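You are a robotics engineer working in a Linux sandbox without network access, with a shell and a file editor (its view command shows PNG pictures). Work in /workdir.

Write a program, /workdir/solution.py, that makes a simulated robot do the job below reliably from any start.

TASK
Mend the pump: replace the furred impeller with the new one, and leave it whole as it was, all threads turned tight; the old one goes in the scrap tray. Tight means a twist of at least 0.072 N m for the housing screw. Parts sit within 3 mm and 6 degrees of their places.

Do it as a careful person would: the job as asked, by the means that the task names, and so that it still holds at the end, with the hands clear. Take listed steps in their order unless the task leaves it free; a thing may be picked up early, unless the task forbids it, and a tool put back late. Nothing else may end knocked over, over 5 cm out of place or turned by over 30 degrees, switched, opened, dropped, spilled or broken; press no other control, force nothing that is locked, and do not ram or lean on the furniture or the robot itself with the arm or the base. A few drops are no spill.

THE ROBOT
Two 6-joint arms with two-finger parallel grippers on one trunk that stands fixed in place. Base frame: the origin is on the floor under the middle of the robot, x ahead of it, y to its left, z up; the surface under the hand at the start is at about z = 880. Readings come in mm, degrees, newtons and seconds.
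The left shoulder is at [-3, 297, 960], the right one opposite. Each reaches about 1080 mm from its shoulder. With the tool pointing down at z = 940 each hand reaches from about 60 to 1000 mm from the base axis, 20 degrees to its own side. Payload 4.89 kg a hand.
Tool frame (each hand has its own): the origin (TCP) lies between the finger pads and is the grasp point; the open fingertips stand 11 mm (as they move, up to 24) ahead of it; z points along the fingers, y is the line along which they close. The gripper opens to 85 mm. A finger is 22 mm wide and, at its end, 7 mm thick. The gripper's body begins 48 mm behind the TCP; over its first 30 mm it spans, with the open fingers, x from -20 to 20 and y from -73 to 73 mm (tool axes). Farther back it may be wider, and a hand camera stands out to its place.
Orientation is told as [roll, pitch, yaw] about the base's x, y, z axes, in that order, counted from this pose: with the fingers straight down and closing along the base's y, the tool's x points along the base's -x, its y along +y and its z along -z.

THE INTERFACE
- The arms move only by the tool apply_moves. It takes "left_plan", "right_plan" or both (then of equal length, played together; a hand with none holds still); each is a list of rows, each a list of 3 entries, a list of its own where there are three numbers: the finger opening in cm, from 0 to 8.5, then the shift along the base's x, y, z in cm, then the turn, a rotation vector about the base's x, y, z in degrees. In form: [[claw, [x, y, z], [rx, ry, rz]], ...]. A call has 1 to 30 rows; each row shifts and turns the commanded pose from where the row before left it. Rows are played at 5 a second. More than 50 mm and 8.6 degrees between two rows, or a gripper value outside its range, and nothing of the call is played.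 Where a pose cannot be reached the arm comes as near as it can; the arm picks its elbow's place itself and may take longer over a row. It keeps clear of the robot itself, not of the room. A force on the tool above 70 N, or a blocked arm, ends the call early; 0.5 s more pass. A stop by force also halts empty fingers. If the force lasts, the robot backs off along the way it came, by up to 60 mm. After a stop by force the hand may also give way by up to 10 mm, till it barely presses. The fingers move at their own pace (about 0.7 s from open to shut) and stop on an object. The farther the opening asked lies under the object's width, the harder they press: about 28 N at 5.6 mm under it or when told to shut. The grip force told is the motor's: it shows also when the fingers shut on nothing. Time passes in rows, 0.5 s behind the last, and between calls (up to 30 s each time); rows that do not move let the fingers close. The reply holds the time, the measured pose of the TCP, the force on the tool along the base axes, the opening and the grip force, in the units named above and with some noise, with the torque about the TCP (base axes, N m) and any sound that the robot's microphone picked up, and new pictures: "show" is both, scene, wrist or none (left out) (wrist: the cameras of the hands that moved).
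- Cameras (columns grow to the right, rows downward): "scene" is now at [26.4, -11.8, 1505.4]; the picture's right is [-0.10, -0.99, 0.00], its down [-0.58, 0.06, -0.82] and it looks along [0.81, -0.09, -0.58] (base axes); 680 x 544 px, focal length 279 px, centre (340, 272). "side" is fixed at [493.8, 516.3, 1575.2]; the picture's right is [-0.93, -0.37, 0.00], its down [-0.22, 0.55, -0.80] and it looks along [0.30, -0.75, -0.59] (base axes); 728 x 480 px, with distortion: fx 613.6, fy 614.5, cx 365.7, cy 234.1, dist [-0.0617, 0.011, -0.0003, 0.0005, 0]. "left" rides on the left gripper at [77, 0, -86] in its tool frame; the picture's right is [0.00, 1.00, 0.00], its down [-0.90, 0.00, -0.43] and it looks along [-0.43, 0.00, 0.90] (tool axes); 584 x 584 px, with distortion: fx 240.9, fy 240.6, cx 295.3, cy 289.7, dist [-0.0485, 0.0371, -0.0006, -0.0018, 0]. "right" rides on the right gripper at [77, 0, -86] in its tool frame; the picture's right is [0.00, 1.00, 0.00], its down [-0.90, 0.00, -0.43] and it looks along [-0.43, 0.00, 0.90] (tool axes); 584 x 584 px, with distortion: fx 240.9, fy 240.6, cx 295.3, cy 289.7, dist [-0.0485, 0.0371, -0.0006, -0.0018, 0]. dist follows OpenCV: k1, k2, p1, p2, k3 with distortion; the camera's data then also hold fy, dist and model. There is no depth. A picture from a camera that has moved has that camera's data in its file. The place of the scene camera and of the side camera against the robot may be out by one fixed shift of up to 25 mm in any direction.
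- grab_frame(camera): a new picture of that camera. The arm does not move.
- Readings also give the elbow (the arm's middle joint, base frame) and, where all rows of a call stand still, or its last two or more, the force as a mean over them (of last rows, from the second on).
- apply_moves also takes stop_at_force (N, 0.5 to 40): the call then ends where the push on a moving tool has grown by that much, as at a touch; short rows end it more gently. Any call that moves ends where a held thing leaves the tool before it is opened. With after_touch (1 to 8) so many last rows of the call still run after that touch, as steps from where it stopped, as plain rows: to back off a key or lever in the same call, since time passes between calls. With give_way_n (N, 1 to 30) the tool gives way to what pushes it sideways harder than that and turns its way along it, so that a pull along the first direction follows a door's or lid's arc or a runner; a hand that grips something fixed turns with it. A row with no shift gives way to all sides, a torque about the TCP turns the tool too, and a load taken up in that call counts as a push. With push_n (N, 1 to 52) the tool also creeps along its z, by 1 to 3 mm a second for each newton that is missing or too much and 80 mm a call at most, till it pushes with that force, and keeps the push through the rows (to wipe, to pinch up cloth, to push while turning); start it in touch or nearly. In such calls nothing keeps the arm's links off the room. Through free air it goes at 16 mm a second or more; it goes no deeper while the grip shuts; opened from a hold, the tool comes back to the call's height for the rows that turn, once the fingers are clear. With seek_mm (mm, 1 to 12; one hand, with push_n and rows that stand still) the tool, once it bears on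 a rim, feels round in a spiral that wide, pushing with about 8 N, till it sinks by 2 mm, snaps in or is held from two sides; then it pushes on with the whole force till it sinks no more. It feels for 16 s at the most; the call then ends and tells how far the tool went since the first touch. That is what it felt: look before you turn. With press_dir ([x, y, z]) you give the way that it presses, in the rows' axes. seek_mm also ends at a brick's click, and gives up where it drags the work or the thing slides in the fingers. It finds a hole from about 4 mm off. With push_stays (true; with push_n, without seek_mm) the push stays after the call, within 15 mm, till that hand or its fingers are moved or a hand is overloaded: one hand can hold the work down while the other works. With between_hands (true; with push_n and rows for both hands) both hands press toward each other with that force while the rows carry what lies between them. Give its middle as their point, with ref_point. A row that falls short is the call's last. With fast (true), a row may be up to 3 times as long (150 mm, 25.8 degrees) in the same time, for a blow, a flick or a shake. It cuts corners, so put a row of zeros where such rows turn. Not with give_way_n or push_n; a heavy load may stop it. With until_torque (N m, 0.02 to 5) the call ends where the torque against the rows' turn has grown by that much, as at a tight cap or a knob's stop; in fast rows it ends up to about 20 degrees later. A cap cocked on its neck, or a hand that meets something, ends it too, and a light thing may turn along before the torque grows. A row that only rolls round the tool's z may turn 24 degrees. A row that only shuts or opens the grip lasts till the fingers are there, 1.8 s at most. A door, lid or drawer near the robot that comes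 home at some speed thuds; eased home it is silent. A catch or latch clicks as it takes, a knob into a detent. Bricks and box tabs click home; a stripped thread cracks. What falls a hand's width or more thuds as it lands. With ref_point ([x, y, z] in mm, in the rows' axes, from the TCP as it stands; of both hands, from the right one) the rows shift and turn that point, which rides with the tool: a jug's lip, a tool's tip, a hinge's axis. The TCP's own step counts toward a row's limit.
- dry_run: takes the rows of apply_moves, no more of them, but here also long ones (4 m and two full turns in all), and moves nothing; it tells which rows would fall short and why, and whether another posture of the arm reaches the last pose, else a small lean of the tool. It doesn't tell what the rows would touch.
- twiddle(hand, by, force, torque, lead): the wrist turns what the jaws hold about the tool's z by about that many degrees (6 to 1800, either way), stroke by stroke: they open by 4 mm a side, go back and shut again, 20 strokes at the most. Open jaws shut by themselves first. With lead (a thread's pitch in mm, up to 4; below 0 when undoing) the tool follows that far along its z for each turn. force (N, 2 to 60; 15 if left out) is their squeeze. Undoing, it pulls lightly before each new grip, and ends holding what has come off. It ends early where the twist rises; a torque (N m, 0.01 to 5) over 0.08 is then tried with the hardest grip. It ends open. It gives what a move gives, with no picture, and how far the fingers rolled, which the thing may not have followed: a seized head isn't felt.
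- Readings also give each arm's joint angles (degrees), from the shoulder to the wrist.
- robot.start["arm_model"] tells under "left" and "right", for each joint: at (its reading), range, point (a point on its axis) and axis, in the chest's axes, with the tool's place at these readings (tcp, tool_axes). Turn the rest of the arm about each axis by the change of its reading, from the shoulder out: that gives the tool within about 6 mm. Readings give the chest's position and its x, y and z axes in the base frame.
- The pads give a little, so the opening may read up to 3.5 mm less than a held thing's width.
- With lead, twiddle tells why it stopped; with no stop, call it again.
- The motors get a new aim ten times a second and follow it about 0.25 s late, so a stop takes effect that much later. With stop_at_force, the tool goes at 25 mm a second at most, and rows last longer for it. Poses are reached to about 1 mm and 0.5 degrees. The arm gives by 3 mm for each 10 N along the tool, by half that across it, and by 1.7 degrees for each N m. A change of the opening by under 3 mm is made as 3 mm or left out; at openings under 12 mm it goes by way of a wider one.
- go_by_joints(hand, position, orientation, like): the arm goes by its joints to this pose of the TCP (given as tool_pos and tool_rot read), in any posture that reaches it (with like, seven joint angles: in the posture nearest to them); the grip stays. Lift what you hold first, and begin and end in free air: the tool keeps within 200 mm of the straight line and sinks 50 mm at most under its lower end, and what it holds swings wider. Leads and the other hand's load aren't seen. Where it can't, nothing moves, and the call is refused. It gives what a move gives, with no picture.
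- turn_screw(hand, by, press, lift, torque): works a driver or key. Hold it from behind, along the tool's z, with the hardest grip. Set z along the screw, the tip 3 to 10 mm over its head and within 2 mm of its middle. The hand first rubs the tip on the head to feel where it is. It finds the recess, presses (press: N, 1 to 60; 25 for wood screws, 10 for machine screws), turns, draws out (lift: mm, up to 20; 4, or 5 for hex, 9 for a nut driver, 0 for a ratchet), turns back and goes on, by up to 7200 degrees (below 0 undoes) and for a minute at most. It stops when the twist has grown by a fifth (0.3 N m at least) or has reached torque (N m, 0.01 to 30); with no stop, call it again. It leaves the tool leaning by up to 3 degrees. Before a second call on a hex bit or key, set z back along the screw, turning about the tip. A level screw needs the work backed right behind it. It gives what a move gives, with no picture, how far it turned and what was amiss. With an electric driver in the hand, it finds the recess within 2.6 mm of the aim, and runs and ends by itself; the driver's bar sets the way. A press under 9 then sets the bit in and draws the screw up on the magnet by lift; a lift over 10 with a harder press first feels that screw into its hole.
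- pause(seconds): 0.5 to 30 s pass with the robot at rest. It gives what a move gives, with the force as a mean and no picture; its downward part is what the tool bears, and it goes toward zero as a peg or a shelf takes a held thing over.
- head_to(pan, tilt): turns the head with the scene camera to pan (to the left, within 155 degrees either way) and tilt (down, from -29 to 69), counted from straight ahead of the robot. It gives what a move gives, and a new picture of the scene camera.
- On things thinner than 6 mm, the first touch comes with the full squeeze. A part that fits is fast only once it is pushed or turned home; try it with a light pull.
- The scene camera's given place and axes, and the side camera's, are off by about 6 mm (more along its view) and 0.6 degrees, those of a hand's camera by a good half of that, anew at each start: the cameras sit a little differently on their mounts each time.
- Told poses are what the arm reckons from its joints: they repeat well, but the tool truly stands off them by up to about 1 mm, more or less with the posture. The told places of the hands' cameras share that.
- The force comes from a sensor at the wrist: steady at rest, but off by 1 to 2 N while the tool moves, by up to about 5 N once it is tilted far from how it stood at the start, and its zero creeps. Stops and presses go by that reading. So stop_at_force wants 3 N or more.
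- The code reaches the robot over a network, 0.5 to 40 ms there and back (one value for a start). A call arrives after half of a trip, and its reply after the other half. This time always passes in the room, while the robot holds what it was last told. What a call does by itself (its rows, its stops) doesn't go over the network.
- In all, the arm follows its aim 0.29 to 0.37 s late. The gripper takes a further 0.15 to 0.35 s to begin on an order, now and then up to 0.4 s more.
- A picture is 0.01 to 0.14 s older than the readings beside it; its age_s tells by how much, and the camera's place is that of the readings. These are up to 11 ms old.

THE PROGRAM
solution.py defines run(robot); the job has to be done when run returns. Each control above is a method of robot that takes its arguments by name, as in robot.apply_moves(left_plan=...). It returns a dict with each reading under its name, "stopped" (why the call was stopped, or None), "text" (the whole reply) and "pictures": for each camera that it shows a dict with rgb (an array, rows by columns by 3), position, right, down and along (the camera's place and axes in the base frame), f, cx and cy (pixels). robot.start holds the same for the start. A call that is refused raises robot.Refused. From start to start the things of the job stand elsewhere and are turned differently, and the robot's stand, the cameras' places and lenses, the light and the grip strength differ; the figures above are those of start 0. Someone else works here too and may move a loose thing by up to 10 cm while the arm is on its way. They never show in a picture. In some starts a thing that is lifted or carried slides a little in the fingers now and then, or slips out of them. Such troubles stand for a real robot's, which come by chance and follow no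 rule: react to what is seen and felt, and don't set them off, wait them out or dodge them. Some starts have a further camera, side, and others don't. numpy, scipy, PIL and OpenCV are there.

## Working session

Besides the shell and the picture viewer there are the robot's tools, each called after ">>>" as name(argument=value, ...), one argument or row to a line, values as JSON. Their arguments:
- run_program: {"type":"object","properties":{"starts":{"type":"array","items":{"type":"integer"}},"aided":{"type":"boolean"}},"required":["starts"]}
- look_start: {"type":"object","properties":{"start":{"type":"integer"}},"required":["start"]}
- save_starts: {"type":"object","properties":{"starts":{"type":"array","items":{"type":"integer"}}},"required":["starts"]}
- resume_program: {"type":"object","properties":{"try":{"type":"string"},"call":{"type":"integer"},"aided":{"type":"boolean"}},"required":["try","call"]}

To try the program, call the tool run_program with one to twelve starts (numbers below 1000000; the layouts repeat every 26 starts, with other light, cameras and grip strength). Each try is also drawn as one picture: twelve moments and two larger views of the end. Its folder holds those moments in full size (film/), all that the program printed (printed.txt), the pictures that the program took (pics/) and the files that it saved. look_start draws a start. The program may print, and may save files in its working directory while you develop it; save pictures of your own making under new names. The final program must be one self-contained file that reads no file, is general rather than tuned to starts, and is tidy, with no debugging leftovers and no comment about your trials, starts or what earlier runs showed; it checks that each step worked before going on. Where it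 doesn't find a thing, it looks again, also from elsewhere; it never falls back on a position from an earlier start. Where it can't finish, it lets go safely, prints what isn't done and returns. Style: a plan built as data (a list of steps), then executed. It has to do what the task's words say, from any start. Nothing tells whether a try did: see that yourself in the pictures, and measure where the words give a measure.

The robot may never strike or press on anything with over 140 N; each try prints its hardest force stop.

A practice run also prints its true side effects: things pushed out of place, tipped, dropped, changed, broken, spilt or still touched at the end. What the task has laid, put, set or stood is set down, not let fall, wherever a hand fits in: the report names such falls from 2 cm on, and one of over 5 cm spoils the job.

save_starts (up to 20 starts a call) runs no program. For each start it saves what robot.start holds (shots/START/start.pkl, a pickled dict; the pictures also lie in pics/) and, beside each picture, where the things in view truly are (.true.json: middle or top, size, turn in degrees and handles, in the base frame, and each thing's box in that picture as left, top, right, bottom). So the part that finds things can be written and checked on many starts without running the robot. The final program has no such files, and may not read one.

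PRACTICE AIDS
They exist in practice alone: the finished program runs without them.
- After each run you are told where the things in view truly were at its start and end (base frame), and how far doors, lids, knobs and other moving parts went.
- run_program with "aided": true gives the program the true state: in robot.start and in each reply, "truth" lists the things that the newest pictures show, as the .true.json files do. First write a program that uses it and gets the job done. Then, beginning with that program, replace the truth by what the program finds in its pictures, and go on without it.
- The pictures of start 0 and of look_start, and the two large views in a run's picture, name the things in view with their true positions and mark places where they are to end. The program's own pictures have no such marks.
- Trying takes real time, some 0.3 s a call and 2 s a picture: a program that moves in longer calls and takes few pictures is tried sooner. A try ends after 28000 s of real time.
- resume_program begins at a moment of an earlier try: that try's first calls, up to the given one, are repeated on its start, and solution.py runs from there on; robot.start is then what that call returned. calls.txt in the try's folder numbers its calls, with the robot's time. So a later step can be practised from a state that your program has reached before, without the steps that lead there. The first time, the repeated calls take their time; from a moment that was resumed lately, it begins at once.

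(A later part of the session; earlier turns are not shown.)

```bash
cd /workdir && cat src/40_motion.py src/20_vision.py
```

```text
# ---------------------------------------------------------------------------
# The arms
# ---------------------------------------------------------------------------

OPEN, SHUT = 85.0, 0.0
SWIFT, CARRY, SLOW = 45.0, 30.0, 8.0  # mm a row
STILL = (np.zeros(3), np.zeros(3))
LEAST_ELBOW = 13.0
LEAST_WIDTH = 6.0  # of anything that is held
PADS, FINGERTIPS = 12.0, 23.0  # ahead of the TCP, when nearly shut


def pointing(direction, yaw):
    """Tool axes: turned by yaw while pointing down, then swung to the direction."""
    return swing(-Z, direction) @ turn(Z * yaw) @ DOWN


def leaning(yaw, lean):
    """Tool axes that point down and, by lean, toward yaw; the fingers close level."""
    return turn(Z * yaw) @ turn(-Y * lean) @ DOWN


def by_its_ends(held):
    return abs(held.R[1, 2]) > 0.7


def between_pads(held):
    """A held thing's pose in the tool's frame, with its axis brought midway between the pads."""
    axis, flat = held.R[:, 2], vec(1, 0, 1)
    return held if by_its_ends(held) else Pose(held.p * flat, swing(axis, axis * flat) @ held.R)


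def slid(held, across, outward, swivel):
    """A held thing's pose in the tool's frame after it has slid between the pads."""
    return Pose(vec(across, 0, PADS + outward), turn(Y * swivel)) @ Pose(-Z * PADS) @ held


class Bumped(Trouble):
    """A hand has met something in what was taken for free air."""


class Slid(Trouble):
    """A held thing has moved too far in the fingers to work with."""


class ScrewAmiss(Trouble):
    """A screw still holds where it should be free, or is missing from its hole."""


class Arm:
    """The arm's joints, to tell beforehand what it reaches."""

    def __init__(self, model, chest):
        self.at = np.array(model["at"], float)
        self.limits = np.array(model["range"], float).T
        self.points = chest(model["point"])
        self.axes = np.array(model["axis"], float) @ chest.R.T
        self.tool = chest @ Pose(model["tcp"], np.array(model["tool_axes"], float).T)

    def solve(self, goal):
        """Joint angles for a pose of the tool, or None."""
        angles = self.at.copy()
        for _ in range(50):
            link, points, axes = Pose(), [], []
            for point, axis, change in zip(self.points, self.axes, angles - self.at):
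                points.append(link(point))
                axes.append(link.R @ axis)
                link = link @ Pose().turned(turn(axis * change), point)
            tool = link @ self.tool
            miss = np.r_[goal.p - tool.p, 300 * np.radians(rotvec(goal.R @ tool.R.T))]
            if norm(miss) < 0.3:
                return angles
            slopes = np.vstack([np.cross(axes, tool.p - points).T, 300 * np.array(axes).T])
            step = np.degrees(slopes.T @ np.linalg.solve(slopes @ slopes.T + 100 * np.eye(6), miss))
            angles += step * min(1.0, 20 / np.abs(step).max())
            angles[6] = wrap(angles[6])
            angles[:6] = np.clip(angles, *self.limits)[:6]
        return None

    def reaches(self, *goals, spare=0.0):
        solutions = map(self.solve, goals)
        return all(angles is not None and angles[3] > LEAST_ELBOW + spare for angles in solutions)

    def bearing(self, point):
        """The direction in which the arm reaches out to a point."""
        return heading(point - self.points[0])

    def drawn_in(self, pose):
        """The pose, shifted toward the shoulder as far as it takes to reach it."""
        inward = -turn(Z * self.bearing(pose.p)) @ X
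        for distance in range(0, 400, 5):
            if self.reaches(pose.shifted(distance * inward)):
                return pose.shifted(distance * inward)
        raise Trouble("a place is out of the arm's reach")


def gripper(readings, name):
    """The pose and the opening of a gripper."""
    axes = Rotation.from_euler("xyz", readings[f"{name}_tool_rot"], degrees=True).as_matrix() @ DOWN
    return Pose(readings[f"{name}_tool_pos"], axes), float(readings[f"{name}_opening"])


class Hand:
    """One gripper: what it is told, what it reads and what its camera sees."""

    def __init__(self, robot, name, readings):
        self.robot, self.name, self.readings = robot, name, readings
        chest = Pose(readings["chest position"], np.array(readings["chest axes"], float).T)
        self.arm = Arm(readings["arm_model"][name], chest)
        self.side = 1 if name == "left" else -1
        self.aim = self.pose
        self.claw = min(OPEN, self.opening)
        self.mount = np.zeros(6)  # how its camera sits off the told place
        self.load = self.held = None  # the thing that it holds, and that thing's pose in the tool's frame

    def read(self, what):
        return np.array(self.readings[f"{self.name}_{what}"], float)

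    @property
    def pose(self):
        return gripper(self.readings, self.name)[0]

    @property
    def opening(self):
        return gripper(self.readings, self.name)[1]

    @property
    def force(self):
        return self.read("wrist_force")

    @property
    def twist(self):
        """The torque against a roll about the tool's z axis."""
        return float(-self.read("wrist_torque") @ self.pose.R[:, 2])

    @property
    def wrist(self):
        return float(self.read("joint angles")[6])

    def yaw_of(self, pose):
        """The pose's yaw, counted so that the wrist gets there without passing its end."""
        bearing = self.arm.bearing(pose.p)
        return bearing + wrap(heading(-(swing(pose.R[:, 2], -Z) @ pose.R)[:, 0]) - bearing)

    def steps_to(self, start, goal, pace):
        """Rows (shift, turn) of a straight way."""
        yaws = self.yaw_of(start), self.yaw_of(goal)
        angle = math.hypot(angle_between(start.R[:, 2], goal.R[:, 2]), yaws[1] - yaws[0])
        count = max(1, math.ceil(norm(goal.p - start.p) / pace), math.ceil(angle / min(8.0, pace / 3)))
        while True:
            axes = [pointing(start.R[:, 2] * (1 - t) + goal.R[:, 2] * t, yaws[0] * (1 - t) + yaws[1] * t)
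                    for t in np.linspace(0, 1, count + 1)]
            turns = [rotvec(b @ a.T) for a, b in zip(axes, axes[1:])]
            if max(map(norm, turns)) < 8.5:
                return [((goal.p - start.p) / count, by) for by in turns]
            count += 1

    def check_load(self, gone=False):
        if self.load and (gone or self.opening < LEAST_WIDTH):
            lost, self.load = self.load, None
            lost.fall(self.pose @ self.held)
            raise Trouble(f"the {lost.name} has slipped out of the {self.name} hand")

    def play(self, steps, **options):
        """Play rows, rounded to tenths so that no error adds up; gives why they were stopped, or None."""
        self.check_load()
        rows = np.diff(np.round(np.cumsum(steps, axis=0), 1), axis=0, prepend=0)
        for first in range(0, len(rows), 30):
            plan = []
            for shift, by in rows[first:first + 30]:
                plan.append([self.claw / 10, (shift / 10).tolist(), by.tolist()])
                self.aim = Pose(self.aim.p + shift, turn(by) @ self.aim.R)
            extra = {key: value for key, value in options.items() if first + 30 >= len(rows) or key != "show"}
            self.readings.update(self.robot.apply_moves(**{f"{self.name}_plan": plan}, **extra))
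            if self.readings["stopped"]:
                self.aim = self.pose
                log('   STOP', self.name, self.readings['t'], self.readings['stopped'][:150])  #D
            self.check_load("left the tool" in str(self.readings["stopped"]))
            if self.readings["stopped"]:
                return self.readings["stopped"]
        return None

    def way(self, goals, pace):
        starts = (self.aim,) + tuple(goals)
        return [step for start, goal in zip(starts, goals) for step in self.steps_to(start, goal, pace)]

    def move(self, *goals, pace=SWIFT, claw=None, rest=0, **options):
        """Go through the poses in free air."""
        self.claw = self.claw if claw is None else claw
        stopped = self.play(self.way(goals, pace) + [STILL] * rest, **options)
        if stopped:
            raise Bumped(f"the {self.name} hand was stopped on its way: {stopped}")
        if norm(self.pose.p - self.aim.p) > 6:
            self.aim = self.pose
            raise Trouble(f"the {self.name} hand fell short of its goal")

    def settle(self, goal, pace=CARRY):
        """Go to a pose and take out what the arm is left off it."""
        self.move(goal, pace=pace, rest=2)
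        for _ in range(2):
            if norm(self.pose.p - goal.p) < 0.4 and norm(rotvec(self.pose.R @ goal.R.T)) < 0.15:
                break
            self.aim = self.pose
            self.move(goal, rest=2)
        self.aim = self.pose

    def sink_to(self, level):
        """Go down in short steps; tells whether the tool has got to that level without catching on anything."""
        force = self.force
        for _ in range(30):
            if self.play([(-0.7 * Z, np.zeros(3)), STILL, STILL]):
                raise Trouble(f"the {self.name} hand was stopped in a short step")
            log('      sink', self.pose.p - level * Z, self.force - force)  #D
            if self.pose.p[2] < level or self.force[2] - force[2] > 1.6:
                break
        return self.pose.p[2] < level

    def ease_down(self, seat, top, bottom, gap):
        """Lower the load gently, between two heights over its seat.
        Where it catches, try again a little aside, yielding to the push and the twist that were felt."""
        for k in range(16):
            rise = seat.p[2] + top - self.aim.p[2]
            if rise > 0.5:
                self.move(self.aim.shifted(Z * rise), pace=3.0)
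            self.settle(seat.shifted(Z * top + turn(Z * 137.5 * k) @ X * gap * math.sqrt(k)), pace=SLOW)
            force, torque = self.force, self.read("wrist_torque")
            through = self.sink_to(seat.p[2] + bottom)
            push, twist = self.force - force, self.read("wrist_torque") - torque
            log('      ease', k, through, self.pose.p - seat.p, push, twist)  #D
            if through:
                return
            if self.pose.p[2] - seat.p[2] > (top + bottom) / 2:
                seat = Pose(seat.p + 0.15 * push * FLAT, turn(Z * np.clip(5 * twist[2], -0.6, 0.6)) @ seat.R)
        raise Trouble(f"the {self.load.name} does not go down on its seat")

    def feel(self, shift, force=5.0, pace=4.0):
        """Move till the tool meets something; tells whether it did."""
        start = self.aim
        if not self.play(self.way([start.shifted(shift)], pace), stop_at_force=force):
            return False
        self.aim = start.shifted(unit(shift) * ((self.pose.p - start.p) @ unit(shift)))
        return True

    def draw_up(self, height):
        """Lift what is gripped, without forcing it; tells whether it has come free."""
        start = self.aim
        if all(self.feel(start.p + Z * height - self.aim.p, force, 3.0) for force in (4.5, 6.0)):
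            self.move(start, pace=SLOW)
            return False
        return True

    def about(self, point, steps, **options):
        """Play rows that shift and turn a point that is fixed in the tool's frame."""
        goal = self.aim(point) + sum(shift for shift, _ in steps)
        stopped = self.play(steps, ref_point=[float(v) for v in self.aim.R @ point], **options)
        if not stopped:
            self.aim = self.aim.shifted(goal - self.aim(point))
        return stopped

    def take_up(self, thing, pose):
        self.load, self.held = thing, between_pads(self.pose.inverse() @ pose)

    def shut(self):
        self.claw = SHUT
        self.play([STILL])
        self.play([STILL])
        st(self, 'grip')  #D
        return self.opening

    def grip(self, width):
        """Shut the fingers on something about that wide."""
        if abs(self.shut() - width) > 4.0:
            raise Trouble(f"the {self.name} hand has not got hold")

    def release(self, claw):
        self.load, self.claw = None, claw
        self.play([STILL])
        if self.opening < claw - 6:
            self.play([STILL] * 3)

    def look(self, *goals, pace=SWIFT, claw=None):
        """Go through the poses, come to rest and take a picture."""
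        self.move(*goals, pace=pace, claw=claw, rest=2 if goals else 1, show="wrist")
        return self.view()

    def view(self):
        save(self)  #D
        return View(self.readings["pictures"][self.name], self.pose.p, self.mount,
                    [gripper(self.readings, name) for name in ("left", "right")])

    def sight_load(self, view, slip):
        """The load's pose in the tool's frame as the hand's own camera shows it, and how well that fits."""
        pads, guess = Pose(Z * PADS), slid(self.held, *slip)
        start = view.pose.inverse() @ self.pose

        def held(x):
            return pads.nudged(x) @ pads.inverse() @ guess

        shape = self.load.shape_in_hand(view, self.pose @ guess)
        x, (share,) = fit([(view, shape, lambda x: start @ held(x))], self.load.slide, self.load.reaches)
        return between_pads(held(x)), share - 0.01 * slip[1]

    def follow_load(self, view):
        """Take note if a picture shows that the load has slid in the fingers."""
        load = self.load
        for slips in load.slips:
            seen, share = max((self.sight_load(view, slip) for slip in slips), key=lambda found: found[1])
            jump = np.linalg.norm(seen(load.outline) - self.held(load.outline), axis=1).max()
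            log('      in hand', load.name, 'jump', jump, seen(Z * load.height) - self.held(Z * load.height), seen.p - self.held.p, (self.held.inverse() @ seen).yaw, 'pad', seen(Z * 61)[0], share)  #D
            if share > load.seen_in_grip:
                self.held = seen if jump > load.least_slide else self.held
                return
        raise Slid(f"the {load.name} has moved in the fingers")


def backed(pose, distance):
    return pose.shifted(-distance * pose.R[:, 2])


def sighting(target, distance, axes, pixel_down=-0.15):
    """The tool's pose from which its camera sees the target a little over the picture's middle."""
    way = axes @ CAMERA.R @ unit(vec(0, pixel_down, 1))
    return Pose(target - distance * way - axes @ CAMERA.p, axes)


# ---------------------------------------------------------------------------
# Pictures, and fitting the edges of known shapes to them
# ---------------------------------------------------------------------------


CAMERA = Pose((77.0, 0.0, -85.5), np.array([[0, -0.9026, -0.4305], [1, 0, 0], [0, -0.4305, 0.9026]]))


class View:
    """One picture with its lens and the pose of its camera."""

    def __init__(self, picture, tcp=None, mount=np.zeros(6), grippers=()):
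        self.rgb = picture["rgb"]
        self.grippers = grippers  # the pose and the opening of each
        self.smooth = cv2.GaussianBlur(self.rgb.astype(np.float32), (0, 0), 0.6)
        axes = np.array([picture["right"], picture["down"], picture["along"]], float).T
        self.told = Pose(picture["position"], Rotation.from_matrix(axes).as_matrix())
        if tcp is not None:  # a hand's camera: tie it to the reading that the hand moves by
            self.told.p = tcp - self.told.R @ (CAMERA.R.T @ -CAMERA.p)
        self.pose = self.told.nudged(mount)
        self.focal = vec(picture["f"], picture.get("fy", picture["f"]))
        self.centre = vec(picture["cx"], picture["cy"]) - PIXEL_OFFSET
        self.dist = np.array(picture.get("dist", np.zeros(5)), float)

    def lens(self, q):
        """Pixels of points in the camera's frame; far outside for those out of sight."""
        xy = np.clip(q[..., :2] / np.maximum(q[..., 2:], 1.0), -1.6, 1.6)
        x, y = xy[..., 0], xy[..., 1]
        k1, k2, p1, p2, k3 = self.dist
        r = x * x + y * y
        bent = np.stack([x * k + 2 * p1 * x * y + p2 * (r + 2 * x * x),
                         y * k + p1 * (r + 2 * y * y) + 2 * p2 * x * y], -1)
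        return np.where(q[..., 2:] > 1.0, bent * self.focal + self.centre, -1000.0)

    def pixels(self, points):
        return self.lens(self.pose.inverse()(points))

    def ray(self, pixel):
        matrix = np.array([[self.focal[0], 0, self.centre[0]], [0, self.focal[1], self.centre[1]], [0, 0, 1]])
        x, y = cv2.undistortPointsIter(np.array(pixel, float).reshape(1, 1, 2), matrix, self.dist,
                                       None, None, (3, 30, 1e-9)).ravel()
        return unit(self.pose.R @ vec(x, y, 1))

    def inside(self, pixels, margin=2.0):
        limit = vec(*self.rgb.shape[1::-1]) - 1 - margin
        return np.all((pixels > margin) & (pixels < limit), axis=-1)

    def colours(self, pixels):
        """Colours at a two-dimensional array of pixels."""
        if not pixels.size:
            return np.zeros(pixels.shape[:2] + (3,))
        return cv2.remap(self.smooth, pixels.astype(np.float32), None, cv2.INTER_CUBIC,
                         borderMode=cv2.BORDER_REPLICATE)

    def colours_of(self, points):
        return np.maximum(self.colours(self.pixels(points[None]))[0], 1)

    def flat(self, xs, ys, z):  #D
        pixels = self.pixels(np.stack(np.broadcast_arrays(xs[:, None], ys[None, :], z), -1))  #D
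        return self.colours(pixels), self.inside(pixels)  #D

    def past_grippers(self, shape, pose):
        """The shape of a thing at that pose, without the edges that a gripper hides."""
        def visible(eye):
            samples = whole = shape(eye)
            for tool, opening in self.grippers:
                in_tool = tool.inverse() @ pose
                samples = unhidden(samples, eye, lambda points: in_gripper(in_tool(points), opening))
            return samples if len(samples) > len(whole) / 4 else whole
        return visible


# An edge sample is a row of 12: point, tangent, outward direction, and the mix
# of colours in which the inner side is the brighter one (zeros: unknown).
ANY = vec(0, 0, 0)
LIGHT = vec(0.2, 0.3, 0.5)
WARM = vec(0.5, 0.2, -1.2)
RED = vec(0.8, -0.9, 0.0)
BLUE = vec(-0.8, 0.0, 1.0)


def edge(points, tangents, outward, mix):
    return np.hstack(np.broadcast_arrays(points, tangents, outward, mix))


def line(a, b, outward, mix=ANY, gap=3.0):
    a, b = np.array(a, float), np.array(b, float)
    count = max(2, int(norm(b - a) / gap))
    share = (np.arange(count)[:, None] + 0.5) / count
    return edge(a + share * (b - a), unit(b - a), np.array(outward, float), mix)


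def circle(centre, radius, mix=ANY, count=48, axes=(X, Y)):
    angles = np.linspace(0, 2 * np.pi, count, endpoint=False)[:, None]
    out = np.cos(angles) * axes[0] + np.sin(angles) * axes[1]
    along = np.cos(angles) * axes[1] - np.sin(angles) * axes[0]
    return edge(np.array(centre, float) + radius * out, along, out, mix)


def arc(eye, z, radius, outward, mix):
    """The part of a ring round the z axis that faces the eye."""
    ring = circle(z * Z, radius, mix, 54)
    ring = ring[np.sum(unit((eye - ring[:, :3]) * FLAT) * ring[:, 6:9], axis=1) > 0.55]
    ring[:, 6:9] = outward
    return ring


def rectangle(half_x, half_y, z, mix=ANY, gap=3.0, corner=2.0):
    a, b = half_x - corner, half_y - corner
    return np.vstack([line((s * half_x, -b, z), (s * half_x, b, z), s * X, mix, gap) for s in (-1, 1)]
                     + [line((-a, s * half_y, z), (a, s * half_y, z), s * Y, mix, gap) for s in (-1, 1)])


def spokes(count, inner, outer, half_width, z, mix):
    """Both long edges of spokes round the z axis, of which one lies along y."""
    rows = []
    for angle in np.arange(count) * 360 / count:
        across, along, _ = turn(Z * angle).T
        rows += [line(z * Z + inner * along + s * half_width * across, z * Z + outer * along + s * half_width * across,
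                      s * across, mix) for s in (-1, 1)]
    return np.vstack(rows)


def flanks(eye, profile, mix=ANY, gap=3.0):
    """Both outlines of a body round the z axis; profile lists (z, radius)."""
    toward = unit(eye * FLAT)
    across = np.cross(Z, toward)
    rows = []
    for (z0, r0), (z1, r1) in zip(profile, profile[1:]):
        slope = (r1 - r0) / (z1 - z0)
        facing = (r0 + slope * (eye[2] - z0)) / norm(eye[:2])
        if abs(facing) < 0.95:
            for side in (-1, 1):
                out = facing * toward + side * math.sqrt(1 - facing ** 2) * across
                rows.append(line(out * r0 + z0 * Z, out * r1 + z1 * Z, out, mix, gap))
    return np.vstack(rows) if rows else np.zeros((0, 12))


def faces_eye(samples, eye):
    return np.sum((eye - samples[:, :3]) * samples[:, 6:9], axis=1) > 0


def within(profile, points):
    """Which points lie inside a body round the z axis."""
    heights, radii = np.array(profile, float).T
    return np.hypot(points[..., 0], points[..., 1]) < np.interp(points[..., 2], heights, radii - 0.5, 0, 0)


def in_gripper(points, opening, margin=3.0):
    """Which points in a tool's frame lie in its gripper, or within the margin of it."""
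    x, y, z = np.abs(points[..., 0]) - margin, np.abs(points[..., 1]), points[..., 2] - margin
    fingers = (y > opening / 2 - 1) & (y - margin < opening / 2 + 9 + 0.7 * np.maximum(-points[..., 2], 0)) & (z < 23)
    return np.where(z > -49, fingers & (x < np.where(z > -19, 11, 19)), (x < 37) & (y - margin < 57) & (z > -250))


def unhidden(samples, eye, solid):
    """The samples that the eye sees; solid(points) tells which points lie inside something."""
    way = eye - samples[:, :3]
    length = np.linalg.norm(way, axis=1, keepdims=True)
    steps = np.hstack([np.minimum(np.geomspace(2, 60, 24), length - 30), np.maximum(length - np.arange(30, 160, 4), 2)])
    return samples[~solid(samples[:, None, :3] + steps[..., None] * unit(way)[:, None]).any(axis=1)]


def in_picture(view, seen, samples):
    """Pixels and outward normals of edge samples; seen maps them to the camera's frame."""
    pixels = view.lens(seen(samples[:, :3]))
    along = view.lens(seen(samples[:, :3] + 0.5 * samples[:, 3:6])) - pixels
    out = view.lens(seen(samples[:, :3] + 0.5 * samples[:, 6:9])) - pixels
    normals = along[:, ::-1] * vec(1, -1) / np.maximum(np.linalg.norm(along, axis=1, keepdims=True), 1e-9)
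    return pixels, normals * np.sign(np.sum(normals * out, axis=1, keepdims=True))


def contrast(step, mix):
    """How well colour steps (inner minus outer; samples, places, 3) suit their edges."""
    return np.where(mix.any(axis=1)[:, None], np.einsum("nkc,nc->nk", step, mix),
                    np.sqrt(np.mean(step ** 2, axis=-1)))


def find_edges(view, seen, samples, reach, floor=5.0):
    """For each sample the best edge within reach pixels: (its pixel, normal, found or not)."""
    pixels, normals = in_picture(view, seen, samples)
    offsets = np.arange(-reach - 1, reach + 1.01, 0.5)
    strip = pixels[:, None] + offsets[None, :, None] * normals[:, None]
    sideways = (normals[:, ::-1] * vec(0.8, -0.8))[:, None]
    profile = (view.colours(strip - sideways) + view.colours(strip) + view.colours(strip + sideways)) / 3
    score = contrast(profile[:, :-2] - profile[:, 2:], samples[:, 9:])
    before, here, after = score[:, :-2], score[:, 1:-1], score[:, 2:]
    offsets = offsets[2:-2]
    merit = np.where((here >= before) & (here > after) & (here > floor),
                     np.sqrt(np.abs(here)) * np.exp(-0.5 * (offsets / reach) ** 2), 0)
    best = (np.arange(len(samples)), merit.argmax(axis=1))
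    bend = np.minimum(before[best] - 2 * here[best] + after[best], -1e-6)
    shift = offsets[best[1]] + np.clip(0.25 * (before[best] - after[best]) / bend, -0.5, 0.5)
    found = (merit[best] > 0) & view.inside(pixels, reach + 2)
    return pixels + shift[:, None] * normals, normals, found


def fit(terms, spread, reaches=(5, 4, 3, 2, 1.5)):
    """Fit unknowns that start at zero and are expected within their spread.

    A term is (view, shape, seen): shape(eye) gives the edge samples of a thing in its own
    frame, and seen(unknowns) its pose in the camera's frame. Gives the unknowns and, for
    each term, the share of its samples that lie on an edge."""
    spread = np.array(spread, float)
    free = np.flatnonzero(spread > 0)
    x = np.zeros(len(spread))
    for reach in reaches:
        matches = []
        for view, shape, seen in terms:
            samples = shape(seen(x).inverse().p)
            goal, normals, found = find_edges(view, seen(x), samples, reach)
            matches.append((view, seen, samples[found, :3], goal[found], normals[found], len(samples)))

        def misses(x):
            return [np.sum((view.lens(seen(x)(points)) - goal) * normals, axis=1)
                    for view, seen, points, goal, normals, _ in matches]

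        for _ in range(4):
            miss = np.concatenate(misses(x))
            slopes = np.array([(np.concatenate(misses(x + 0.01 * step)) - miss) / 0.01
                               for step in np.eye(len(x))[free]])
            weights = 1 / (1 + (miss / (0.25 * reach)) ** 2) ** 2
            x[free] -= np.linalg.solve((slopes * weights) @ slopes.T + np.diag(spread[free] ** -2),
                                       (slopes * weights) @ miss + x[free] / spread[free] ** 2)
    return x, [np.sum(np.abs(miss) < 0.8) / max(1, match[-1]) for miss, match in zip(misses(x), matches)]


SEEN = 0.5  # the share of a thing's edges that must be found
LEVEL = vec(10, 10, 0, 0, 0, 10)  # spread of a thing that stands at a known height


def fit_pose(views, shape, guess, spread=LEVEL, reaches=(5, 4, 3, 2, 1.5)):
    """The pose of one thing near a guess, and the share of its edges found in the worst view."""
    terms = [(view, view.past_grippers(shape, guess),
              lambda x, start=view.pose.inverse() @ guess: start.nudged(x)) for view in views]
    x, shares = fit(terms, spread, reaches)
    return guess.nudged(x), float(min(shares))


def level_grid(span, gap):
    line_up = np.arange(-(span // gap), span // gap + 1) * gap
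    return np.stack(np.broadcast_arrays(line_up[:, None], line_up[None, :], 0.0), -1)


def scan(view, shape, guess, turns, span, gap):
    """The poses that suit the picture best: the guess, turned in each way and shifted on a level grid."""
    grid = level_grid(span, gap)
    shifts = grid.reshape(-1, 3)
    poses = [Pose(guess.p, matrix @ guess.R) for matrix in turns]
    scores = []
    for pose in poses:
        samples = shape(pose.inverse()(view.pose.p))
        samples = samples[np.linspace(0, len(samples) - 1, min(len(samples), 90)).astype(int)]
        inner, outer = (view.pixels(pose(samples[:, None, :3] + s * 0.6 * gap * samples[:, None, 6:9]) + shifts)
                        for s in (-1, 1))
        step = (view.colours(inner) - view.colours(outer)) * view.inside(inner)[..., None]
        scores.append(np.tanh(contrast(step, samples[:, 9:]) / 15).sum(axis=0) / max(1, len(samples)))
    scores = np.reshape(scores, (len(poses), *grid.shape[:2]))
    return [poses[which].shifted(shift) for _, which, shift in peaks(scores, grid, 5)]


def peaks(scores, grid, size):
    """The peaks in several maps of scores over a grid, the highest first: the score, the map and the place of each."""
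    best, which = np.max(scores, axis=0), np.argmax(scores, axis=0)
    tops = best == cv2.dilate(best, np.ones((size, size)))
    return sorted(zip(best[tops], which[tops], grid[tops]), key=lambda peak: -peak[0])


def standing_out(view, grid):
    """How much each point of a level grid differs from the ground round it, and how much darker it is; up to 1."""
    picture = np.clip(60 * np.log(view.colours(view.pixels(grid)).clip(0) + 20) - 120, 0, 255).astype(np.uint8)
    off = (cv2.medianBlur(picture, 21).astype(np.float32) - picture) / 16
    dark = cv2.morphologyEx(off[..., 0].clip(0, 1), cv2.MORPH_CLOSE, np.ones((3, 3)))
    return np.abs(off).max(axis=2).clip(0, 1), dark


def box_means(values, gap, matrix, box):
    """For each point of a level grid, the mean over a box (middle, half size) laid at that point and turned."""
    mask = np.all(np.abs((level_grid(21, gap) @ matrix)[..., :2] - box[:2]) < box[2:], axis=-1)
    return cv2.filter2D(values, -1, mask / mask.sum())


def yaws(step, limit):
    return [turn(Z * angle) for angle in np.arange(-limit, limit, step)]


def tilted(turns, angle):
    """The turns, each also tilted by the angle to all sides."""
    tilts = [np.eye(3)] + [turn(matrix @ X * angle) for matrix in yaws(45, 180)]
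    return [tilt @ matrix for tilt in tilts for matrix in turns]
```

```bash
cd /workdir && cat dev/t76.py; cat dev/core.py; cat dev/t95.py; cat dev/t91.py; python3 dev/t76.py 055_start393 590 -152 883 40 72 73 74
```

```text
import sys; sys.path.insert(0,'/workdir/dev')
from core import *
# usage: RUN x y z half i j k : zoom round a base point
run=sys.argv[1]; p=vec(*map(float,sys.argv[2:5])); half=float(sys.argv[5])
ims=[]
for i in sys.argv[6:]:
    v=rv(run,int(i)); c=v.pixels(p); d=norm(v.pose.p-p); h=int(half*241/d*1.15)
    M=np.array([[240/h,0,240-c[0]*240/h],[0,240/h,240-c[1]*240/h]])
    im=cv2.warpAffine(v.rgb,M,(480,480),flags=cv2.INTER_CUBIC); cv2.putText(im,i,(5,20),0,.7,(255,0,0),2); ims.append(im)
while len(ims)%4: ims.append(ims[0]*0)
cv2.imwrite('/tmp/a.png',np.vstack([np.hstack(ims[k:k+4]) for k in range(0,len(ims),4)])[...,::-1])
import glob, pickle, os
from PIL import Image, ImageDraw
for _f in sorted(glob.glob('/workdir/src/*.py')): exec(compile(open(_f).read(), _f, 'exec'))
from cam import zoom, mont
def load(p): return pickle.load(open(p if p.endswith('.pkl') else p+'.pkl','rb'))
def overlay(view, items, k=3, box=None, reach=1.5):
    """items: (shape, pose)"""
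    allp=[]; data=[]
    for shape,pose in items:
        seen=view.pose.inverse()@pose; s=view.past_grippers(shape,pose)(seen.inverse().p)
        px,n=in_picture(view,seen,s); g,_,f=find_edges(view,seen,s,reach); data.append((px,g,f)); allp.append(px[view.inside(px)])
    if box is None:
        a=np.vstack(allp); lo=np.maximum(a.min(0)-12,0).astype(int); hi=np.minimum(a.max(0)+12,view.rgb.shape[1::-1]).astype(int); box=(*lo,*hi)
    if k>20: k=max(1,int(k/max(box[2]-box[0],box[3]-box[1])))
    im=np.array(zoom(view.rgb,box,k,0))
    for px,g,f in data:
        for a,b,c in zip(px,g,f):
            q=np.int32((a-box[:2]+.5)*k*16)
            cv2.circle(im,tuple(q),20,(0,255,0) if c and norm(a-b)<.8 else (255,0,255),-1,cv2.LINE_AA,4)
    return im
def hv(path,h,mount=np.zeros(6)):
    p=load(path); return View(p,np.array(p['reading'][h+'_tool_pos']),mount)
def sv(s,h,mount=np.zeros(6)):
    d=load(f'/workdir/shots/{s}/start'); return View(d['pictures'][h],np.array(d[h+'_tool_pos']) if h in('left','right') else None,mount)
def rv(run,i):
    p=load(f'/workdir/runs/{run}/v{i:03d}'); h=p['hand']; v=View(p,np.array(p['reading'][h+'_tool_pos']),p['mount']); v.reading=p['reading']; v.hand=h; v.grippers=[(tool_of(v,n),v.reading[n+'_opening']) for n in ('left','right')]
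    return v
def tool_of(v,h):
    r=v.reading; return Pose(r[h+'_tool_pos'],Rotation.from_euler('xyz',r[h+'_tool_rot'],degrees=True).as_matrix()@DOWN)
np.set_printoptions(suppress=True,linewidth=200)
def log(*a): print(*[np.round(x, 2) if isinstance(x, (np.ndarray, float)) else x for x in a])
import sys,time; sys.path.insert(0,'/workdir/dev')
from core import *
def log(*a): pass
import re
part=int(sys.argv[1]); rng=np.random.default_rng(0); res=[]
boards={}
for n,(run,i,c,S,d) in enumerate(pickle.load(open('/tmp/screwcases.pkl','rb'))):
    off=rng.uniform(-1,1,3)*FLAT
    if n%2!=part or d>160 and c[2]<888 and n%8>1: continue
    if run not in boards:
        st=eval(open(sorted(glob.glob(f'runs/{run}/step_*'),key=lambda f:int(f.split('_')[-1][:-4]))[5]).read()); boards[run]=Pose(st['board'][1],np.array(st['board'][2]))
    class J: board=boards[run]
    v=rv(run,i); span=30 if d<160 else 140
    r=Sorting.screws_seen(J,v,c+off*span/2,span)
    e=[round(norm((p(-6*Z)-c)[:2]),1) for p in r]
    k=[j for j,x in enumerate(e) if x<9]
    res.append((d<160,k[0] if k else -1))
    if not k or k[0]>(0 if d<160 else 2) or d<160 and e[0]>2: print(run,i,c,round(d),e)
print(Counter(res))
import sys; sys.path.insert(0,'/workdir/dev')
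from core import *
cases=[]
for d in sorted(glob.glob('runs/05[234]_start*')):
    run=d.split('/')[1]; seen={}
    for f in sorted(glob.glob(d+'/v*.pkl')):
        i=int(f[-7:-4]); p=load(f); T=p['reading'].get('truth') or []
        S=[t for t in T if t['name']=='housing screw']
        v=None
        for t in S:
            c=vec(*t['centre'])
            if t['tilt']<60 or c[2]>896: continue
            v=v or rv(run,i); way=v.pose.p-c
            if norm(way)<330 and angle_between(way,Z)<42 and v.inside(v.pixels(c),40) and not any(in_gripper(g.inverse()(c+way*np.linspace(0,1,60)[:,None]),o,6).any() for g,o in v.grippers):
                key=(tuple(np.round(c/5)),norm(way)<160)
                seen[key]=seen.get(key,0)+1
                if seen[key]<=(8 if c[2]>888 else 2): cases.append((run,i,c,[s['centre'] for s in S],norm(way)))
pickle.dump(cases,open('/tmp/screwcases.pkl','wb'))
print(len(cases), sum(c[2][2]>888 for c in cases), sum(c[4]<160 for c in cases))
```

View /tmp/a.png

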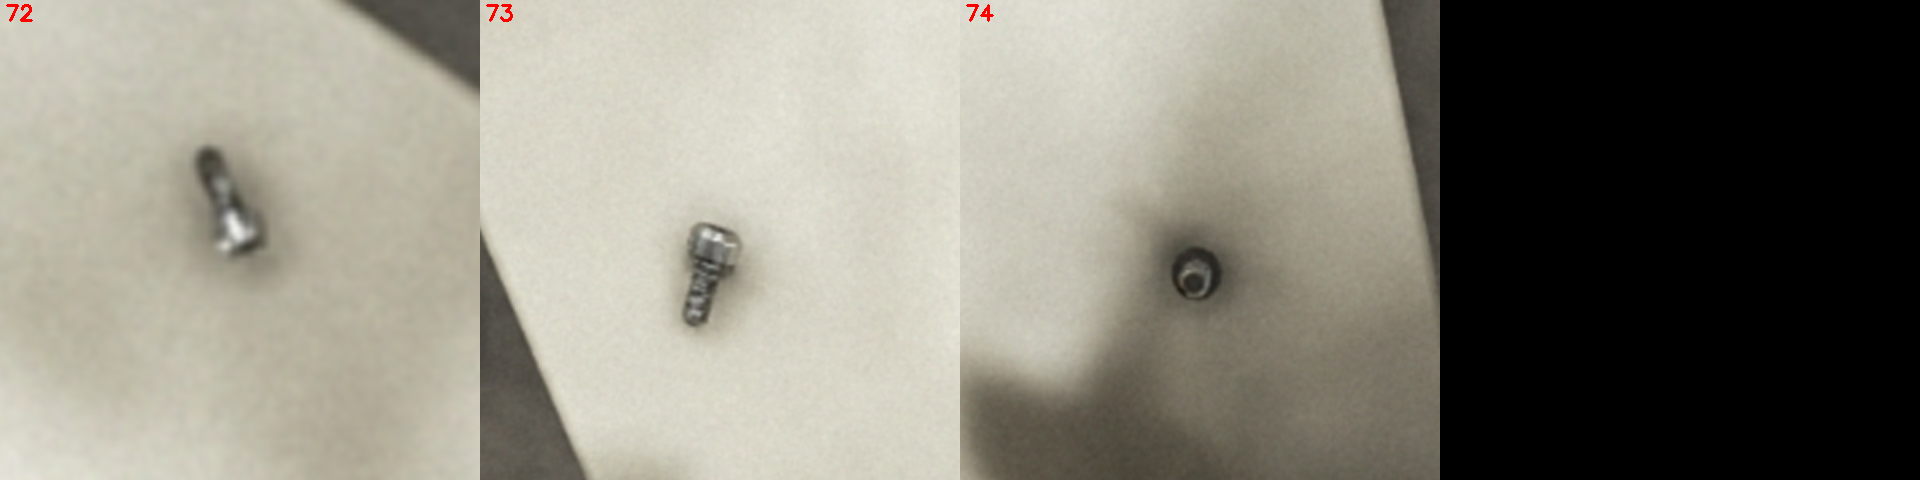

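```bash
cd /workdir && for s in 401 391; do echo == $s; awk '/STEP put in the left/,0' runs/055_start$s/log.txt | grep -v "^    T [^h]\|sink" | cut -c1-200 | head -60; done
```

```text
== 401
STEP put in the left screw t 715.4
  pic 73 left
      speck -10.0 [732.83  30.2  884.47] -97.01 0.77594465
    T housing screw [733.0, 36.0, 883.0] 169.0 78 [876.0, 891.0]
    T housing screw [732.0, -277.0, 883.0] -178.0 78 [876.0, 891.0]
      mid [733.55  36.03 883.22]
      room 0 [-5.5  0.  20. ]
grip t 732.2 left [731.9, 24.9, 904.2] [0.1, -0.1, 82.8] F [-0.6, -1.1, 0.9] T [0.13, -0.09, 0.01] op 9.0 21.2 J 63.7 103.4 
  pic 74 left
      hole [844.39 -72.77 955.55] level fit [0.42 0.47 0.  ]
      pump [ 0.48  0.37 -0.14] 0.93
    T housing screw [801.0, -9.0, 975.0] 158.0 40 [966.0, 985.0]
    T housing screw [732.0, -277.0, 883.0] -178.0 78 [876.0, 891.0]
      mid [801.45  -8.76 975.46]
      flange 0.48
INJECT screw left t 747.7 at [844.43 -71.67 976.97]
TROUBLE the screw has slipped out of the left hand t 751.4
    T housing screw [845.0, -72.0, 962.0] 154.0 0 [954.0, 970.0]
    T housing screw [732.0, -277.0, 883.0] -178.0 78 [876.0, 891.0]
STEP put in the left screw t 755.8
  pic 75 left
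      speck -10.0 [975.39  33.95 884.07] 6.99 0.591595
  pic 76 left
      speck -10.0 [955.15  69.72 884.85] -116.3 0.55583227
  pic 77 left
  pic 78 left
      speck -10.0 [ 731.99 -272.24  884.51] 100.57 0.76907253
      speck -10.0 [ 679.66 -311.18  884.86] 65.94 0.65674734
  pic 79 left
      speck -10.0 [ 730.39 -269.14  884.54] 99.87 0.7893689
      speck -10.0 [ 712.16 -284.6   884.88] 70.19 0.60766995
  pic 80 left
      speck 0 [938.23  52.11 894.89] -129.14 0.5443068
      speck -10.0 [946.28  52.62 884.81] -129.27 0.5420851
      speck -10.0 [1046.41 -140.45  884.63] 163.5 0.71523654
      speck -10.0 [1019.12  -42.55  884.67] -115.21 0.61635095
  pic 81 left
  pic 82 left
      speck -10.0 [ 729.89 -269.3   884.54] 106.77 0.79203
      speck -10.0 [ 640.5  -319.59  884.39] 3.15 0.5955611
      speck -10.0 [ 645.15 -226.73  884.32] 103.93 0.51265424
TROUBLE the left hand fell short of its goal t 816.3
    T housing screw [845.0, -72.0, 962.0] 154.0 0 [954.0, 970.0]
    T housing screw [732.0, -277.0, 883.0] -178.0 78 [876.0, 891.0]
STEP put in the left screw t 822.1
TROUBLE the left hand fell short of its goal t 824.1
    T housing screw [845.0, -72.0, 962.0] 154.0 0 [954.0, 970.0]
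    T housing screw [732.0, -277.0, 883.0] -178.0 78 [876.0, 891.0]
STEP put in the left screw t 829.8
TROUBLE the left hand fell short of its goal t 831.9
    T housing screw [845.0, -72.0, 962.0] 154.0 0 [954.0, 970.0]
    T housing screw [732.0, -277.0, 883.0] -178.0 78 [876.0, 891.0]
STEP put in the left screw t 837.4
TROUBLE the left hand fell short of its goal t 839.4
    T housing screw [845.0, -72.0, 962.0] 154.0 0 [954.0, 970.0]
    T housing screw [732.0, -277.0, 883.0] -178.0 78 [876.0, 891.0]
== 391
STEP put in the left screw t 672.5
  pic 69 left
      speck -10.0 [682.18 179.04 884.55] -98.37 0.74074453
    T housing screw [683.0, 185.0, 883.0] 160.0 78 [876.0, 891.0]
    T housing screw [665.0, -128.0, 883.0] 154.0 78 [876.0, 891.0]
      mid [683.04 184.84 883.3 ]
      room 0 [-5.5  0.  20. ]
grip t 685.6 left [681.7, 173.6, 904.4] [-0.1, 0.1, 81.4] F [-0.3, 0.3, 0.5] T [-0.05, -0.06, 0.02] op 8.7 38.4 J 88.6 91.4 
  pic 70 left
      hole [795.28  77.96 955.56] level fit [0.21 0.69 0.  ]
      pump [ 0.41  0.45 -0.33] 0.93
    T housing screw [753.0, 142.0, 976.0] 132.0 41 [965.0, 986.0]
    T housing screw [665.0, -128.0, 883.0] 154.0 78 [876.0, 891.0]
      mid [752.98 142.39 975.39]
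INJECT screw left t 692.6 at [802.7   77.95 983.68]
TROUBLE the screw has slipped out of the left hand t 696.2
    T housing screw [792.0, 127.0, 893.0] -168.0 78 [886.0, 901.0]
    T housing screw [665.0, -128.0, 883.0] 154.0 78 [876.0, 891.0]
STEP put in the left screw t 705.9
  pic 71 left
  pic 72 left
      speck 0 [792.48 121.3  894.54] -76.19 0.85642684
  pic 73 left
      speck 0 [793.28 122.13 894.44] -72.5 0.69789016
    T housing screw [792.0, 127.0, 893.0] -168.0 78 [886.0, 901.0]
    T housing screw [665.0, -128.0, 883.0] 154.0 78 [876.0, 891.0]
      mid [791.51 127.73 893.19]
  pic 74 left
  pic 75 left
      speck 0 [792.88 121.02 894.62] -73.14 0.68464947
      speck -10.0 [596.   196.46 884.71] -100.5 0.6395575
      speck -10.0 [596.46 179.9  884.58] -98.28 0.58911747
  pic 76 left
      speck 0 [793.28 121.35 894.38] -73.69 0.7140777
    T housing screw [792.0, 127.0, 893.0] -168.0 78 [886.0, 901.0]
    T housing screw [665.0, -128.0, 883.0] 154.0 78 [876.0, 891.0]
      mid [791.63 126.98 893.13]
  pic 77 left
  pic 78 left
  pic 79 left
      speck -10.0 [ 662.41 -122.46  884.53] 104.58 0.774719
  pic 80 left
      speck -10.0 [ 663.7  -122.41  884.49] 104.48 0.7249803
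    T housing screw [665.0, -128.0, 883.0] 154.0 78 [876.0, 891.0]
      mid [ 665.17 -128.09  883.24]
      room 0 [-5.5  0.  20. ]
grip t 775.9 left [662.2, -117.0, 904.6] [-0.1, 0.0, -75.2] F [-0.2, -0.3, 0.6] T [0.02, -0.04, 0.02] op 8.7 38.8 J 56.3 -43.1 
  pic 81 left
      hole [795.28  77.96 955.56] level fit [0.3  0.72 0.  ]
      pump [ 0.47  0.5  -0.32] 0.93
    T housing screw [792.0, 127.0, 893.0] -168.0 78 [886.0, 901.0]
    T housing screw [753.0, 142.0, 975.0] -81.0 40 [966.0, 985.0]
      mid [753.33 141.99 975.39]
      flange 0.57
      ease 0 True [0.14 0.92 1.9 ] [0.  0.  0.1] [ 0.   -0.01  0.  ]
      ease 0 False [0.1 0.3 0. ] [-0.4 -0.6  3.2] [ 0.    0.   -0.01]
      ease 1 False [-0.4  0.5  0. ] [-0.5  0.   2.7] [-0.05  0.02 -0.01]
      ease 2 False [ 0.9 -0.7 -0.2] [-0.3 -0.1  2.8] [-0.03  0.   -0.02]
      ease 3 False [0.4 0.7 0.1] [-0.1 -0.1  2.8] [ 0.    0.01 -0.02]
      ease 4 True [-1.  -0.3 -1. ] [-0.6 -0.2 -0.1] [-0.03  0.    0.07]
```

```bash
cd /workdir && for s in 399 400; do echo == $s; awk '/STEP put in the left/,0' runs/055_start$s/log.txt | grep -v "^    T [^h]\|sink" | cut -c1-200 | head -45; done
```

```text
== 399
STEP put in the left screw t 787.3
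  pic 78 left
  pic 79 left
      speck 0 [755.94  70.25 893.94] -47.92 0.75607324
  pic 80 left
      speck 0 [756.24  69.83 893.99] -46.55 0.71828115
    T housing screw [753.0, 74.0, 893.0] 7.0 78 [886.0, 901.0]
    T housing screw [763.0, -100.0, 893.0] 76.0 78 [886.0, 901.0]
      mid [752.2   74.09 892.74]
  pic 81 left
  pic 82 left
      speck 0 [754.75  68.57 893.85] -39.15 0.63188624
      speck -10.0 [597.04 142.34 883.83] 93.55 0.68932056
      speck -10.0 [595.75 148.51 884.04] -100.17 0.569407
  pic 83 left
  pic 84 left
  pic 85 left
  pic 86 left
  pic 87 left
  pic 88 left
      speck 0 [756.68  70.55 893.92] -43.32 0.7573558
      speck -10.0 [980.39 124.96 884.2 ] -138.51 0.58584756
      speck -10.0 [995.58  16.56 883.98] 174.23 0.5450358
  pic 89 left
      speck 0 [756.93  70.56 893.95] -42.89 0.61377776
    T housing screw [753.0, 74.0, 893.0] 7.0 78 [886.0, 901.0]
    T housing screw [763.0, -100.0, 893.0] 76.0 78 [886.0, 901.0]
      mid [752.63  74.55 892.7 ]
  pic 90 left
      speck 0 [755.36  71.19 894.02] -43.46 0.7549666
  pic 91 left
  pic 92 left
      speck -10.0 [ 643.83 -350.51  884.08] 66.03 0.597323
  pic 93 left
      hole [796.14  27.51 955.03] level fit [-0.43  1.17  0.  ]
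      pump [-0.31  0.31 -0.85] 0.58
    T housing screw [753.0, 74.0, 893.0] 7.0 78 [886.0, 901.0]
    T housing screw [763.0, -100.0, 893.0] 76.0 78 [886.0, 901.0]
      mid [796.18  42.65 983.17]
grip t 897.0 left [799.4, 46.8, 977.0] [-0.2, 77.7, 79.7] F [0.7, 1.0, -0.4] T [-0.14, 0.07, -0.02] op 0.0 35.2 J 58.1 51.4 
TROUBLE the screw is not to be found t 897.0
    T housing screw [753.0, 74.0, 893.0] 7.0 78 [886.0, 901.0]
    T housing screw [763.0, -100.0, 893.0] 76.0 78 [886.0, 901.0]
STEP put in the left screw t 901.6
  pic 94 left
== 400
STEP put in the left screw t 702.2
  pic 72 left
  pic 73 left
      speck 0 [776.12 110.5  894.5 ] 132.62 0.5830136
  pic 74 left
  pic 75 left
  pic 76 left
  pic 77 left
      speck -10.0 [ 668.26 -121.24  884.32] 104.88 0.73338425
  pic 78 left
      speck -10.0 [ 669.5  -122.12  884.35] 104.18 0.7325856
    T housing screw [779.0, 106.0, 893.0] 161.0 78 [886.0, 901.0]
    T housing screw [671.0, -128.0, 883.0] 154.0 78 [876.0, 891.0]
      mid [ 670.93 -127.81  883.1 ]
      room 0 [-5.5  0.  20. ]
grip t 751.9 left [668.7, -117.2, 904.2] [0.0, -0.3, -75.6] F [-0.3, -0.3, 0.7] T [0.08, -0.03, -0.01] op 9.4 44.9 J 55.2 -43.8 
  pic 79 left
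      hole [795.42  77.1  955.44] level fit [0.18 0.31 0.  ]
      pump [ 0.22  0.08 -0.36] 0.93
    T housing screw [779.0, 106.0, 893.0] 161.0 78 [886.0, 901.0]
    T housing screw [753.0, 142.0, 975.0] -84.0 40 [965.0, 984.0]
      mid [753.32 140.93 974.22]
      flange 0.28
      ease 0 True [0.17 0.02 2.5 ] [-0.5  0.1  0.5] [ 0.05 -0.05  0.09]
      ease 0 True [-0.1  0.3 -1.5] [ 0.  -0.2  0.3] [ 0.03  0.   -0.02]
inserted t 797.1 left [798.8, 95.5, 976.9] [0.4, 77.7, 80.4] F [-1.3, -1.1, -1.0] T [-0.29, 0.05, 0.11] op 8.6 45.2 J 57.0 42.6 
      tip [795.58  77.4  953.92] -1.8
    T housing screw [779.0, 106.0, 893.0] 161.0 78 [886.0, 901.0]
    T housing screw [796.0, 78.0, 962.0] -87.0 0 [954.0, 970.0]
STEP put in the right screw t 799.8
  pic 80 right
  pic 81 right
  pic 82 right
  pic 83 right
      speck -10.0 [595.91  94.06 884.23] -102.91 0.53403044
  pic 84 right
  pic 85 right
      speck 0 [776.54 109.8  894.25] 99.97 0.61644745
  pic 86 right
      speck 0 [777.49 110.09 894.27] 110.39 0.6755053
  pic 87 right
      speck -10.0 [ 967.78 -107.59  884.64] 139.07 0.6291135
      speck -10.0 [1002.19   75.49  884.49] -147.11 0.6529419
  pic 88 right
  pic 89 right
```

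```bash
cd /workdir && cat dev/mk.sh dev/dbg.py && cat src/10_geom.py && cat dev/ed.py
```

```text
#!/bin/bash
# builds an experiment: library + debug helpers + stdin
cd /workdir; cat src/[1-8]*.py dev/dbg.py - > solution.py; python3 -c "import ast;ast.parse(open('solution.py').read())"; date
import builtins, pickle
np.set_printoptions(suppress=True, linewidth=200)
_log = open('log.txt', 'w')
def log(*a):
    builtins.print(*[np.round(x, 2) if isinstance(x, (np.ndarray, float)) else x for x in a], file=_log, flush=True)
def st(h, tag=''):
    l = h.readings; n = h.name
    log(tag, 't', l['t'], n, l[n + '_tool_pos'], l[n + '_tool_rot'], 'F', l[n + '_wrist_force'], 'T', l[n + '_wrist_torque'], 'op', l[n + '_opening'], l[n + '_grip_force'], 'J', l[n + '_joint angles'][3], l[n + '_joint angles'][6], l.get('stopped') or '')
_n = [0]
def save(h, tag=None):
    _n[0] += 1
    d = dict(h.readings['pictures'][h.name]); d['reading'] = {k: v for k, v in h.readings.items() if k not in ('pictures', 'arm_model', 'text')}
    d['hand'] = h.name; d['mount'] = h.mount.copy()
    log('  pic', _n[0], h.name)
    pickle.dump(d, open(f'{tag or "v%03d" % _n[0]}.pkl', 'wb'))
def tr(o, *names):
    for t in o.get('truth') or []:
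        if any(n in t['name'] for n in names): log('    T', t['name'], t.get('centre'), t.get('yaw'), t.get('tilt'), t.get('foot_top_z'))
def truth(o, name): return [x for x in o['truth'] if x['name'] == name]
def extra(o):
    keys = ('left_', 'right_', 'chest', 'head', 't:')
    log('    X', ' | '.join(l for l in o['text'].split('\n') if not l.startswith(keys)))
def dump(job, tag='state'):
    job.screw_l, job.screw_r = job.screws[1], job.screws[-1]
    things = {id(v): k for k, v in job.__dict__.items() if isinstance(v, Thing)}
    def enc(v):
        if isinstance(v, Hand): return ('attr', v.name)
        if isinstance(v, Thing): return ('attr', things[id(v)])
        if isinstance(v, Pose): return ('pose', v.p.tolist(), v.R.tolist())
        if isinstance(v, np.ndarray): return ('arr', v.tolist())
        if isinstance(v, dict): return ('dict', {k: enc(x) for k, x in v.items()})
        if isinstance(v, list): return ('list', [enc(x) for x in v])
        if isinstance(v, np.floating): return ('raw', float(v))
        return ('raw', v)
    d = {k: enc(v) for k, v in job.__dict__.items() if k not in ('robot', 'readings', 'left', 'right', 'overview', 'screws') and not isinstance(v, Thing)}
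    d['_things'] = {k: enc(getattr(job, k).pose) for k in things.values()}
    d['_hands'] = {h.name: {k: enc(v) for k, v in h.__dict__.items() if k not in ('robot', 'readings', 'arm', 'name')} for h in (job.left, job.right)}
    d['_start'] = {k: job.readings[k] for k in ('arm_model', 'chest position', 'chest axes')}
    d['_places'] = {k: enc(v.place) for k, v in job.screws.items()}
    d['_t'] = job.readings['t']
    open(tag + '.txt', 'w').write(repr(d))
def restore(robot, d):
    class R: pass
    r = R(); r.start = dict(d['_start']); r.start.update({k: v for k, v in robot.pause(seconds=0.5).items() if k not in d['_start']})
    job = Job(r); job.robot = job.left.robot = job.right.robot = robot
    job.screw_l, job.screw_r = job.screws[1], job.screws[-1]
    def dec(v):
        if v[0] == 'attr': return getattr(job, v[1])
        if v[0] == 'pose': return Pose(v[1], np.array(v[2]))
        if v[0] == 'arr': return np.array(v[1])
        if v[0] == 'dict': return {k: dec(x) for k, x in v[1].items()}
        if v[0] == 'list': return [dec(x) for x in v[1]]
        return v[1]
    for k, v in d.items():
        if k[0] != '_': setattr(job, k, dec(v))
    for k, v in d['_things'].items():
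        if hasattr(job, k): getattr(job, k).pose = dec(v)
    for k, v in d.get('_places', {}).items(): job.screws[k].place = dec(v)
    for n, attrs in d['_hands'].items():
        for k, v in attrs.items(): setattr(getattr(job, n), k, dec(v))
    return job
import math
from collections import Counter, namedtuple
from contextlib import contextmanager
from functools import partial
from itertools import product

import cv2
import numpy as np
from scipy.spatial.transform import Rotation

# ---------------------------------------------------------------------------
# Geometry (mm and degrees throughout)
# ---------------------------------------------------------------------------

X, Y, Z = np.eye(3)
FLAT = X + Y  # keeps the level part of a vector
DOWN = np.diag([-1.0, 1.0, -1.0])  # the tool's axes at orientation [0, 0, 0]


class Trouble(Exception):
    """A step did not work out."""


def vec(*values):
    return np.array(values, float)


def unit(v):
    return v / np.linalg.norm(v, axis=-1, keepdims=True)


def norm(v):
    return float(np.linalg.norm(v))


def turn(rotvec):
    return cv2.Rodrigues(np.radians(np.asarray(rotvec, float)))[0]


def rotvec(matrix):
    return Rotation.from_matrix(matrix).as_rotvec(degrees=True)


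def swing(a, b):
    """The shortest turn that takes direction a to direction b."""
    axis = np.cross(unit(a), unit(b))
    if norm(axis) < 1e-9:
        return np.eye(3)
    return turn(unit(axis) * angle_between(a, b))


def angle_between(a, b):
    return math.degrees(math.atan2(norm(np.cross(a, b)), a @ b))


def heading(v):
    return math.degrees(math.atan2(v[1], v[0]))


def wrap(angle, period=360.0):
    return (angle + period / 2) % period - period / 2


class Pose:
    """A rigid transform: pose @ pose composes, pose(points) maps points."""

    def __init__(self, p=(0, 0, 0), R=None):
        self.p = np.array(p, float)
        self.R = np.eye(3) if R is None else R

    def __matmul__(self, other):
        return Pose(self(other.p), self.R @ other.R)

    def __call__(self, points):
        return np.asarray(points, float) @ self.R.T + self.p

    def inverse(self):
        return Pose(-self.R.T @ self.p, self.R.T)

    def shifted(self, by):
        return Pose(self.p + by, self.R)

    def turned(self, matrix, about):
        return Pose(about + matrix @ (self.p - about), matrix @ self.R)

    def nudged(self, six):
        """Shifted and turned in its own axes."""
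        return self @ Pose(six[:3], turn(six[3:]))

    @property
    def yaw(self):
        return heading(self.R[:, 0])

    @property
    def tilt(self):
        return angle_between(self.R[:, 2], Z)


def upright(p, yaw=0.0):
    return Pose(p, turn(Z * yaw))


def sub(path, pairs):
    path='/workdir/src/'+path
    s=open(path).read()
    for a,b in pairs:
        assert s.count(a)==1, (path, s.count(a), a)
        s=s.replace(a,b)
    open(path,'w').write(s)
def between(path, a, b, new):
    path='/workdir/src/'+path
    s=open(path).read(); i=s.index(a); j=s.index(b,i) if b else len(s)
    open(path,'w').write(s[:i]+new+s[j:])
```

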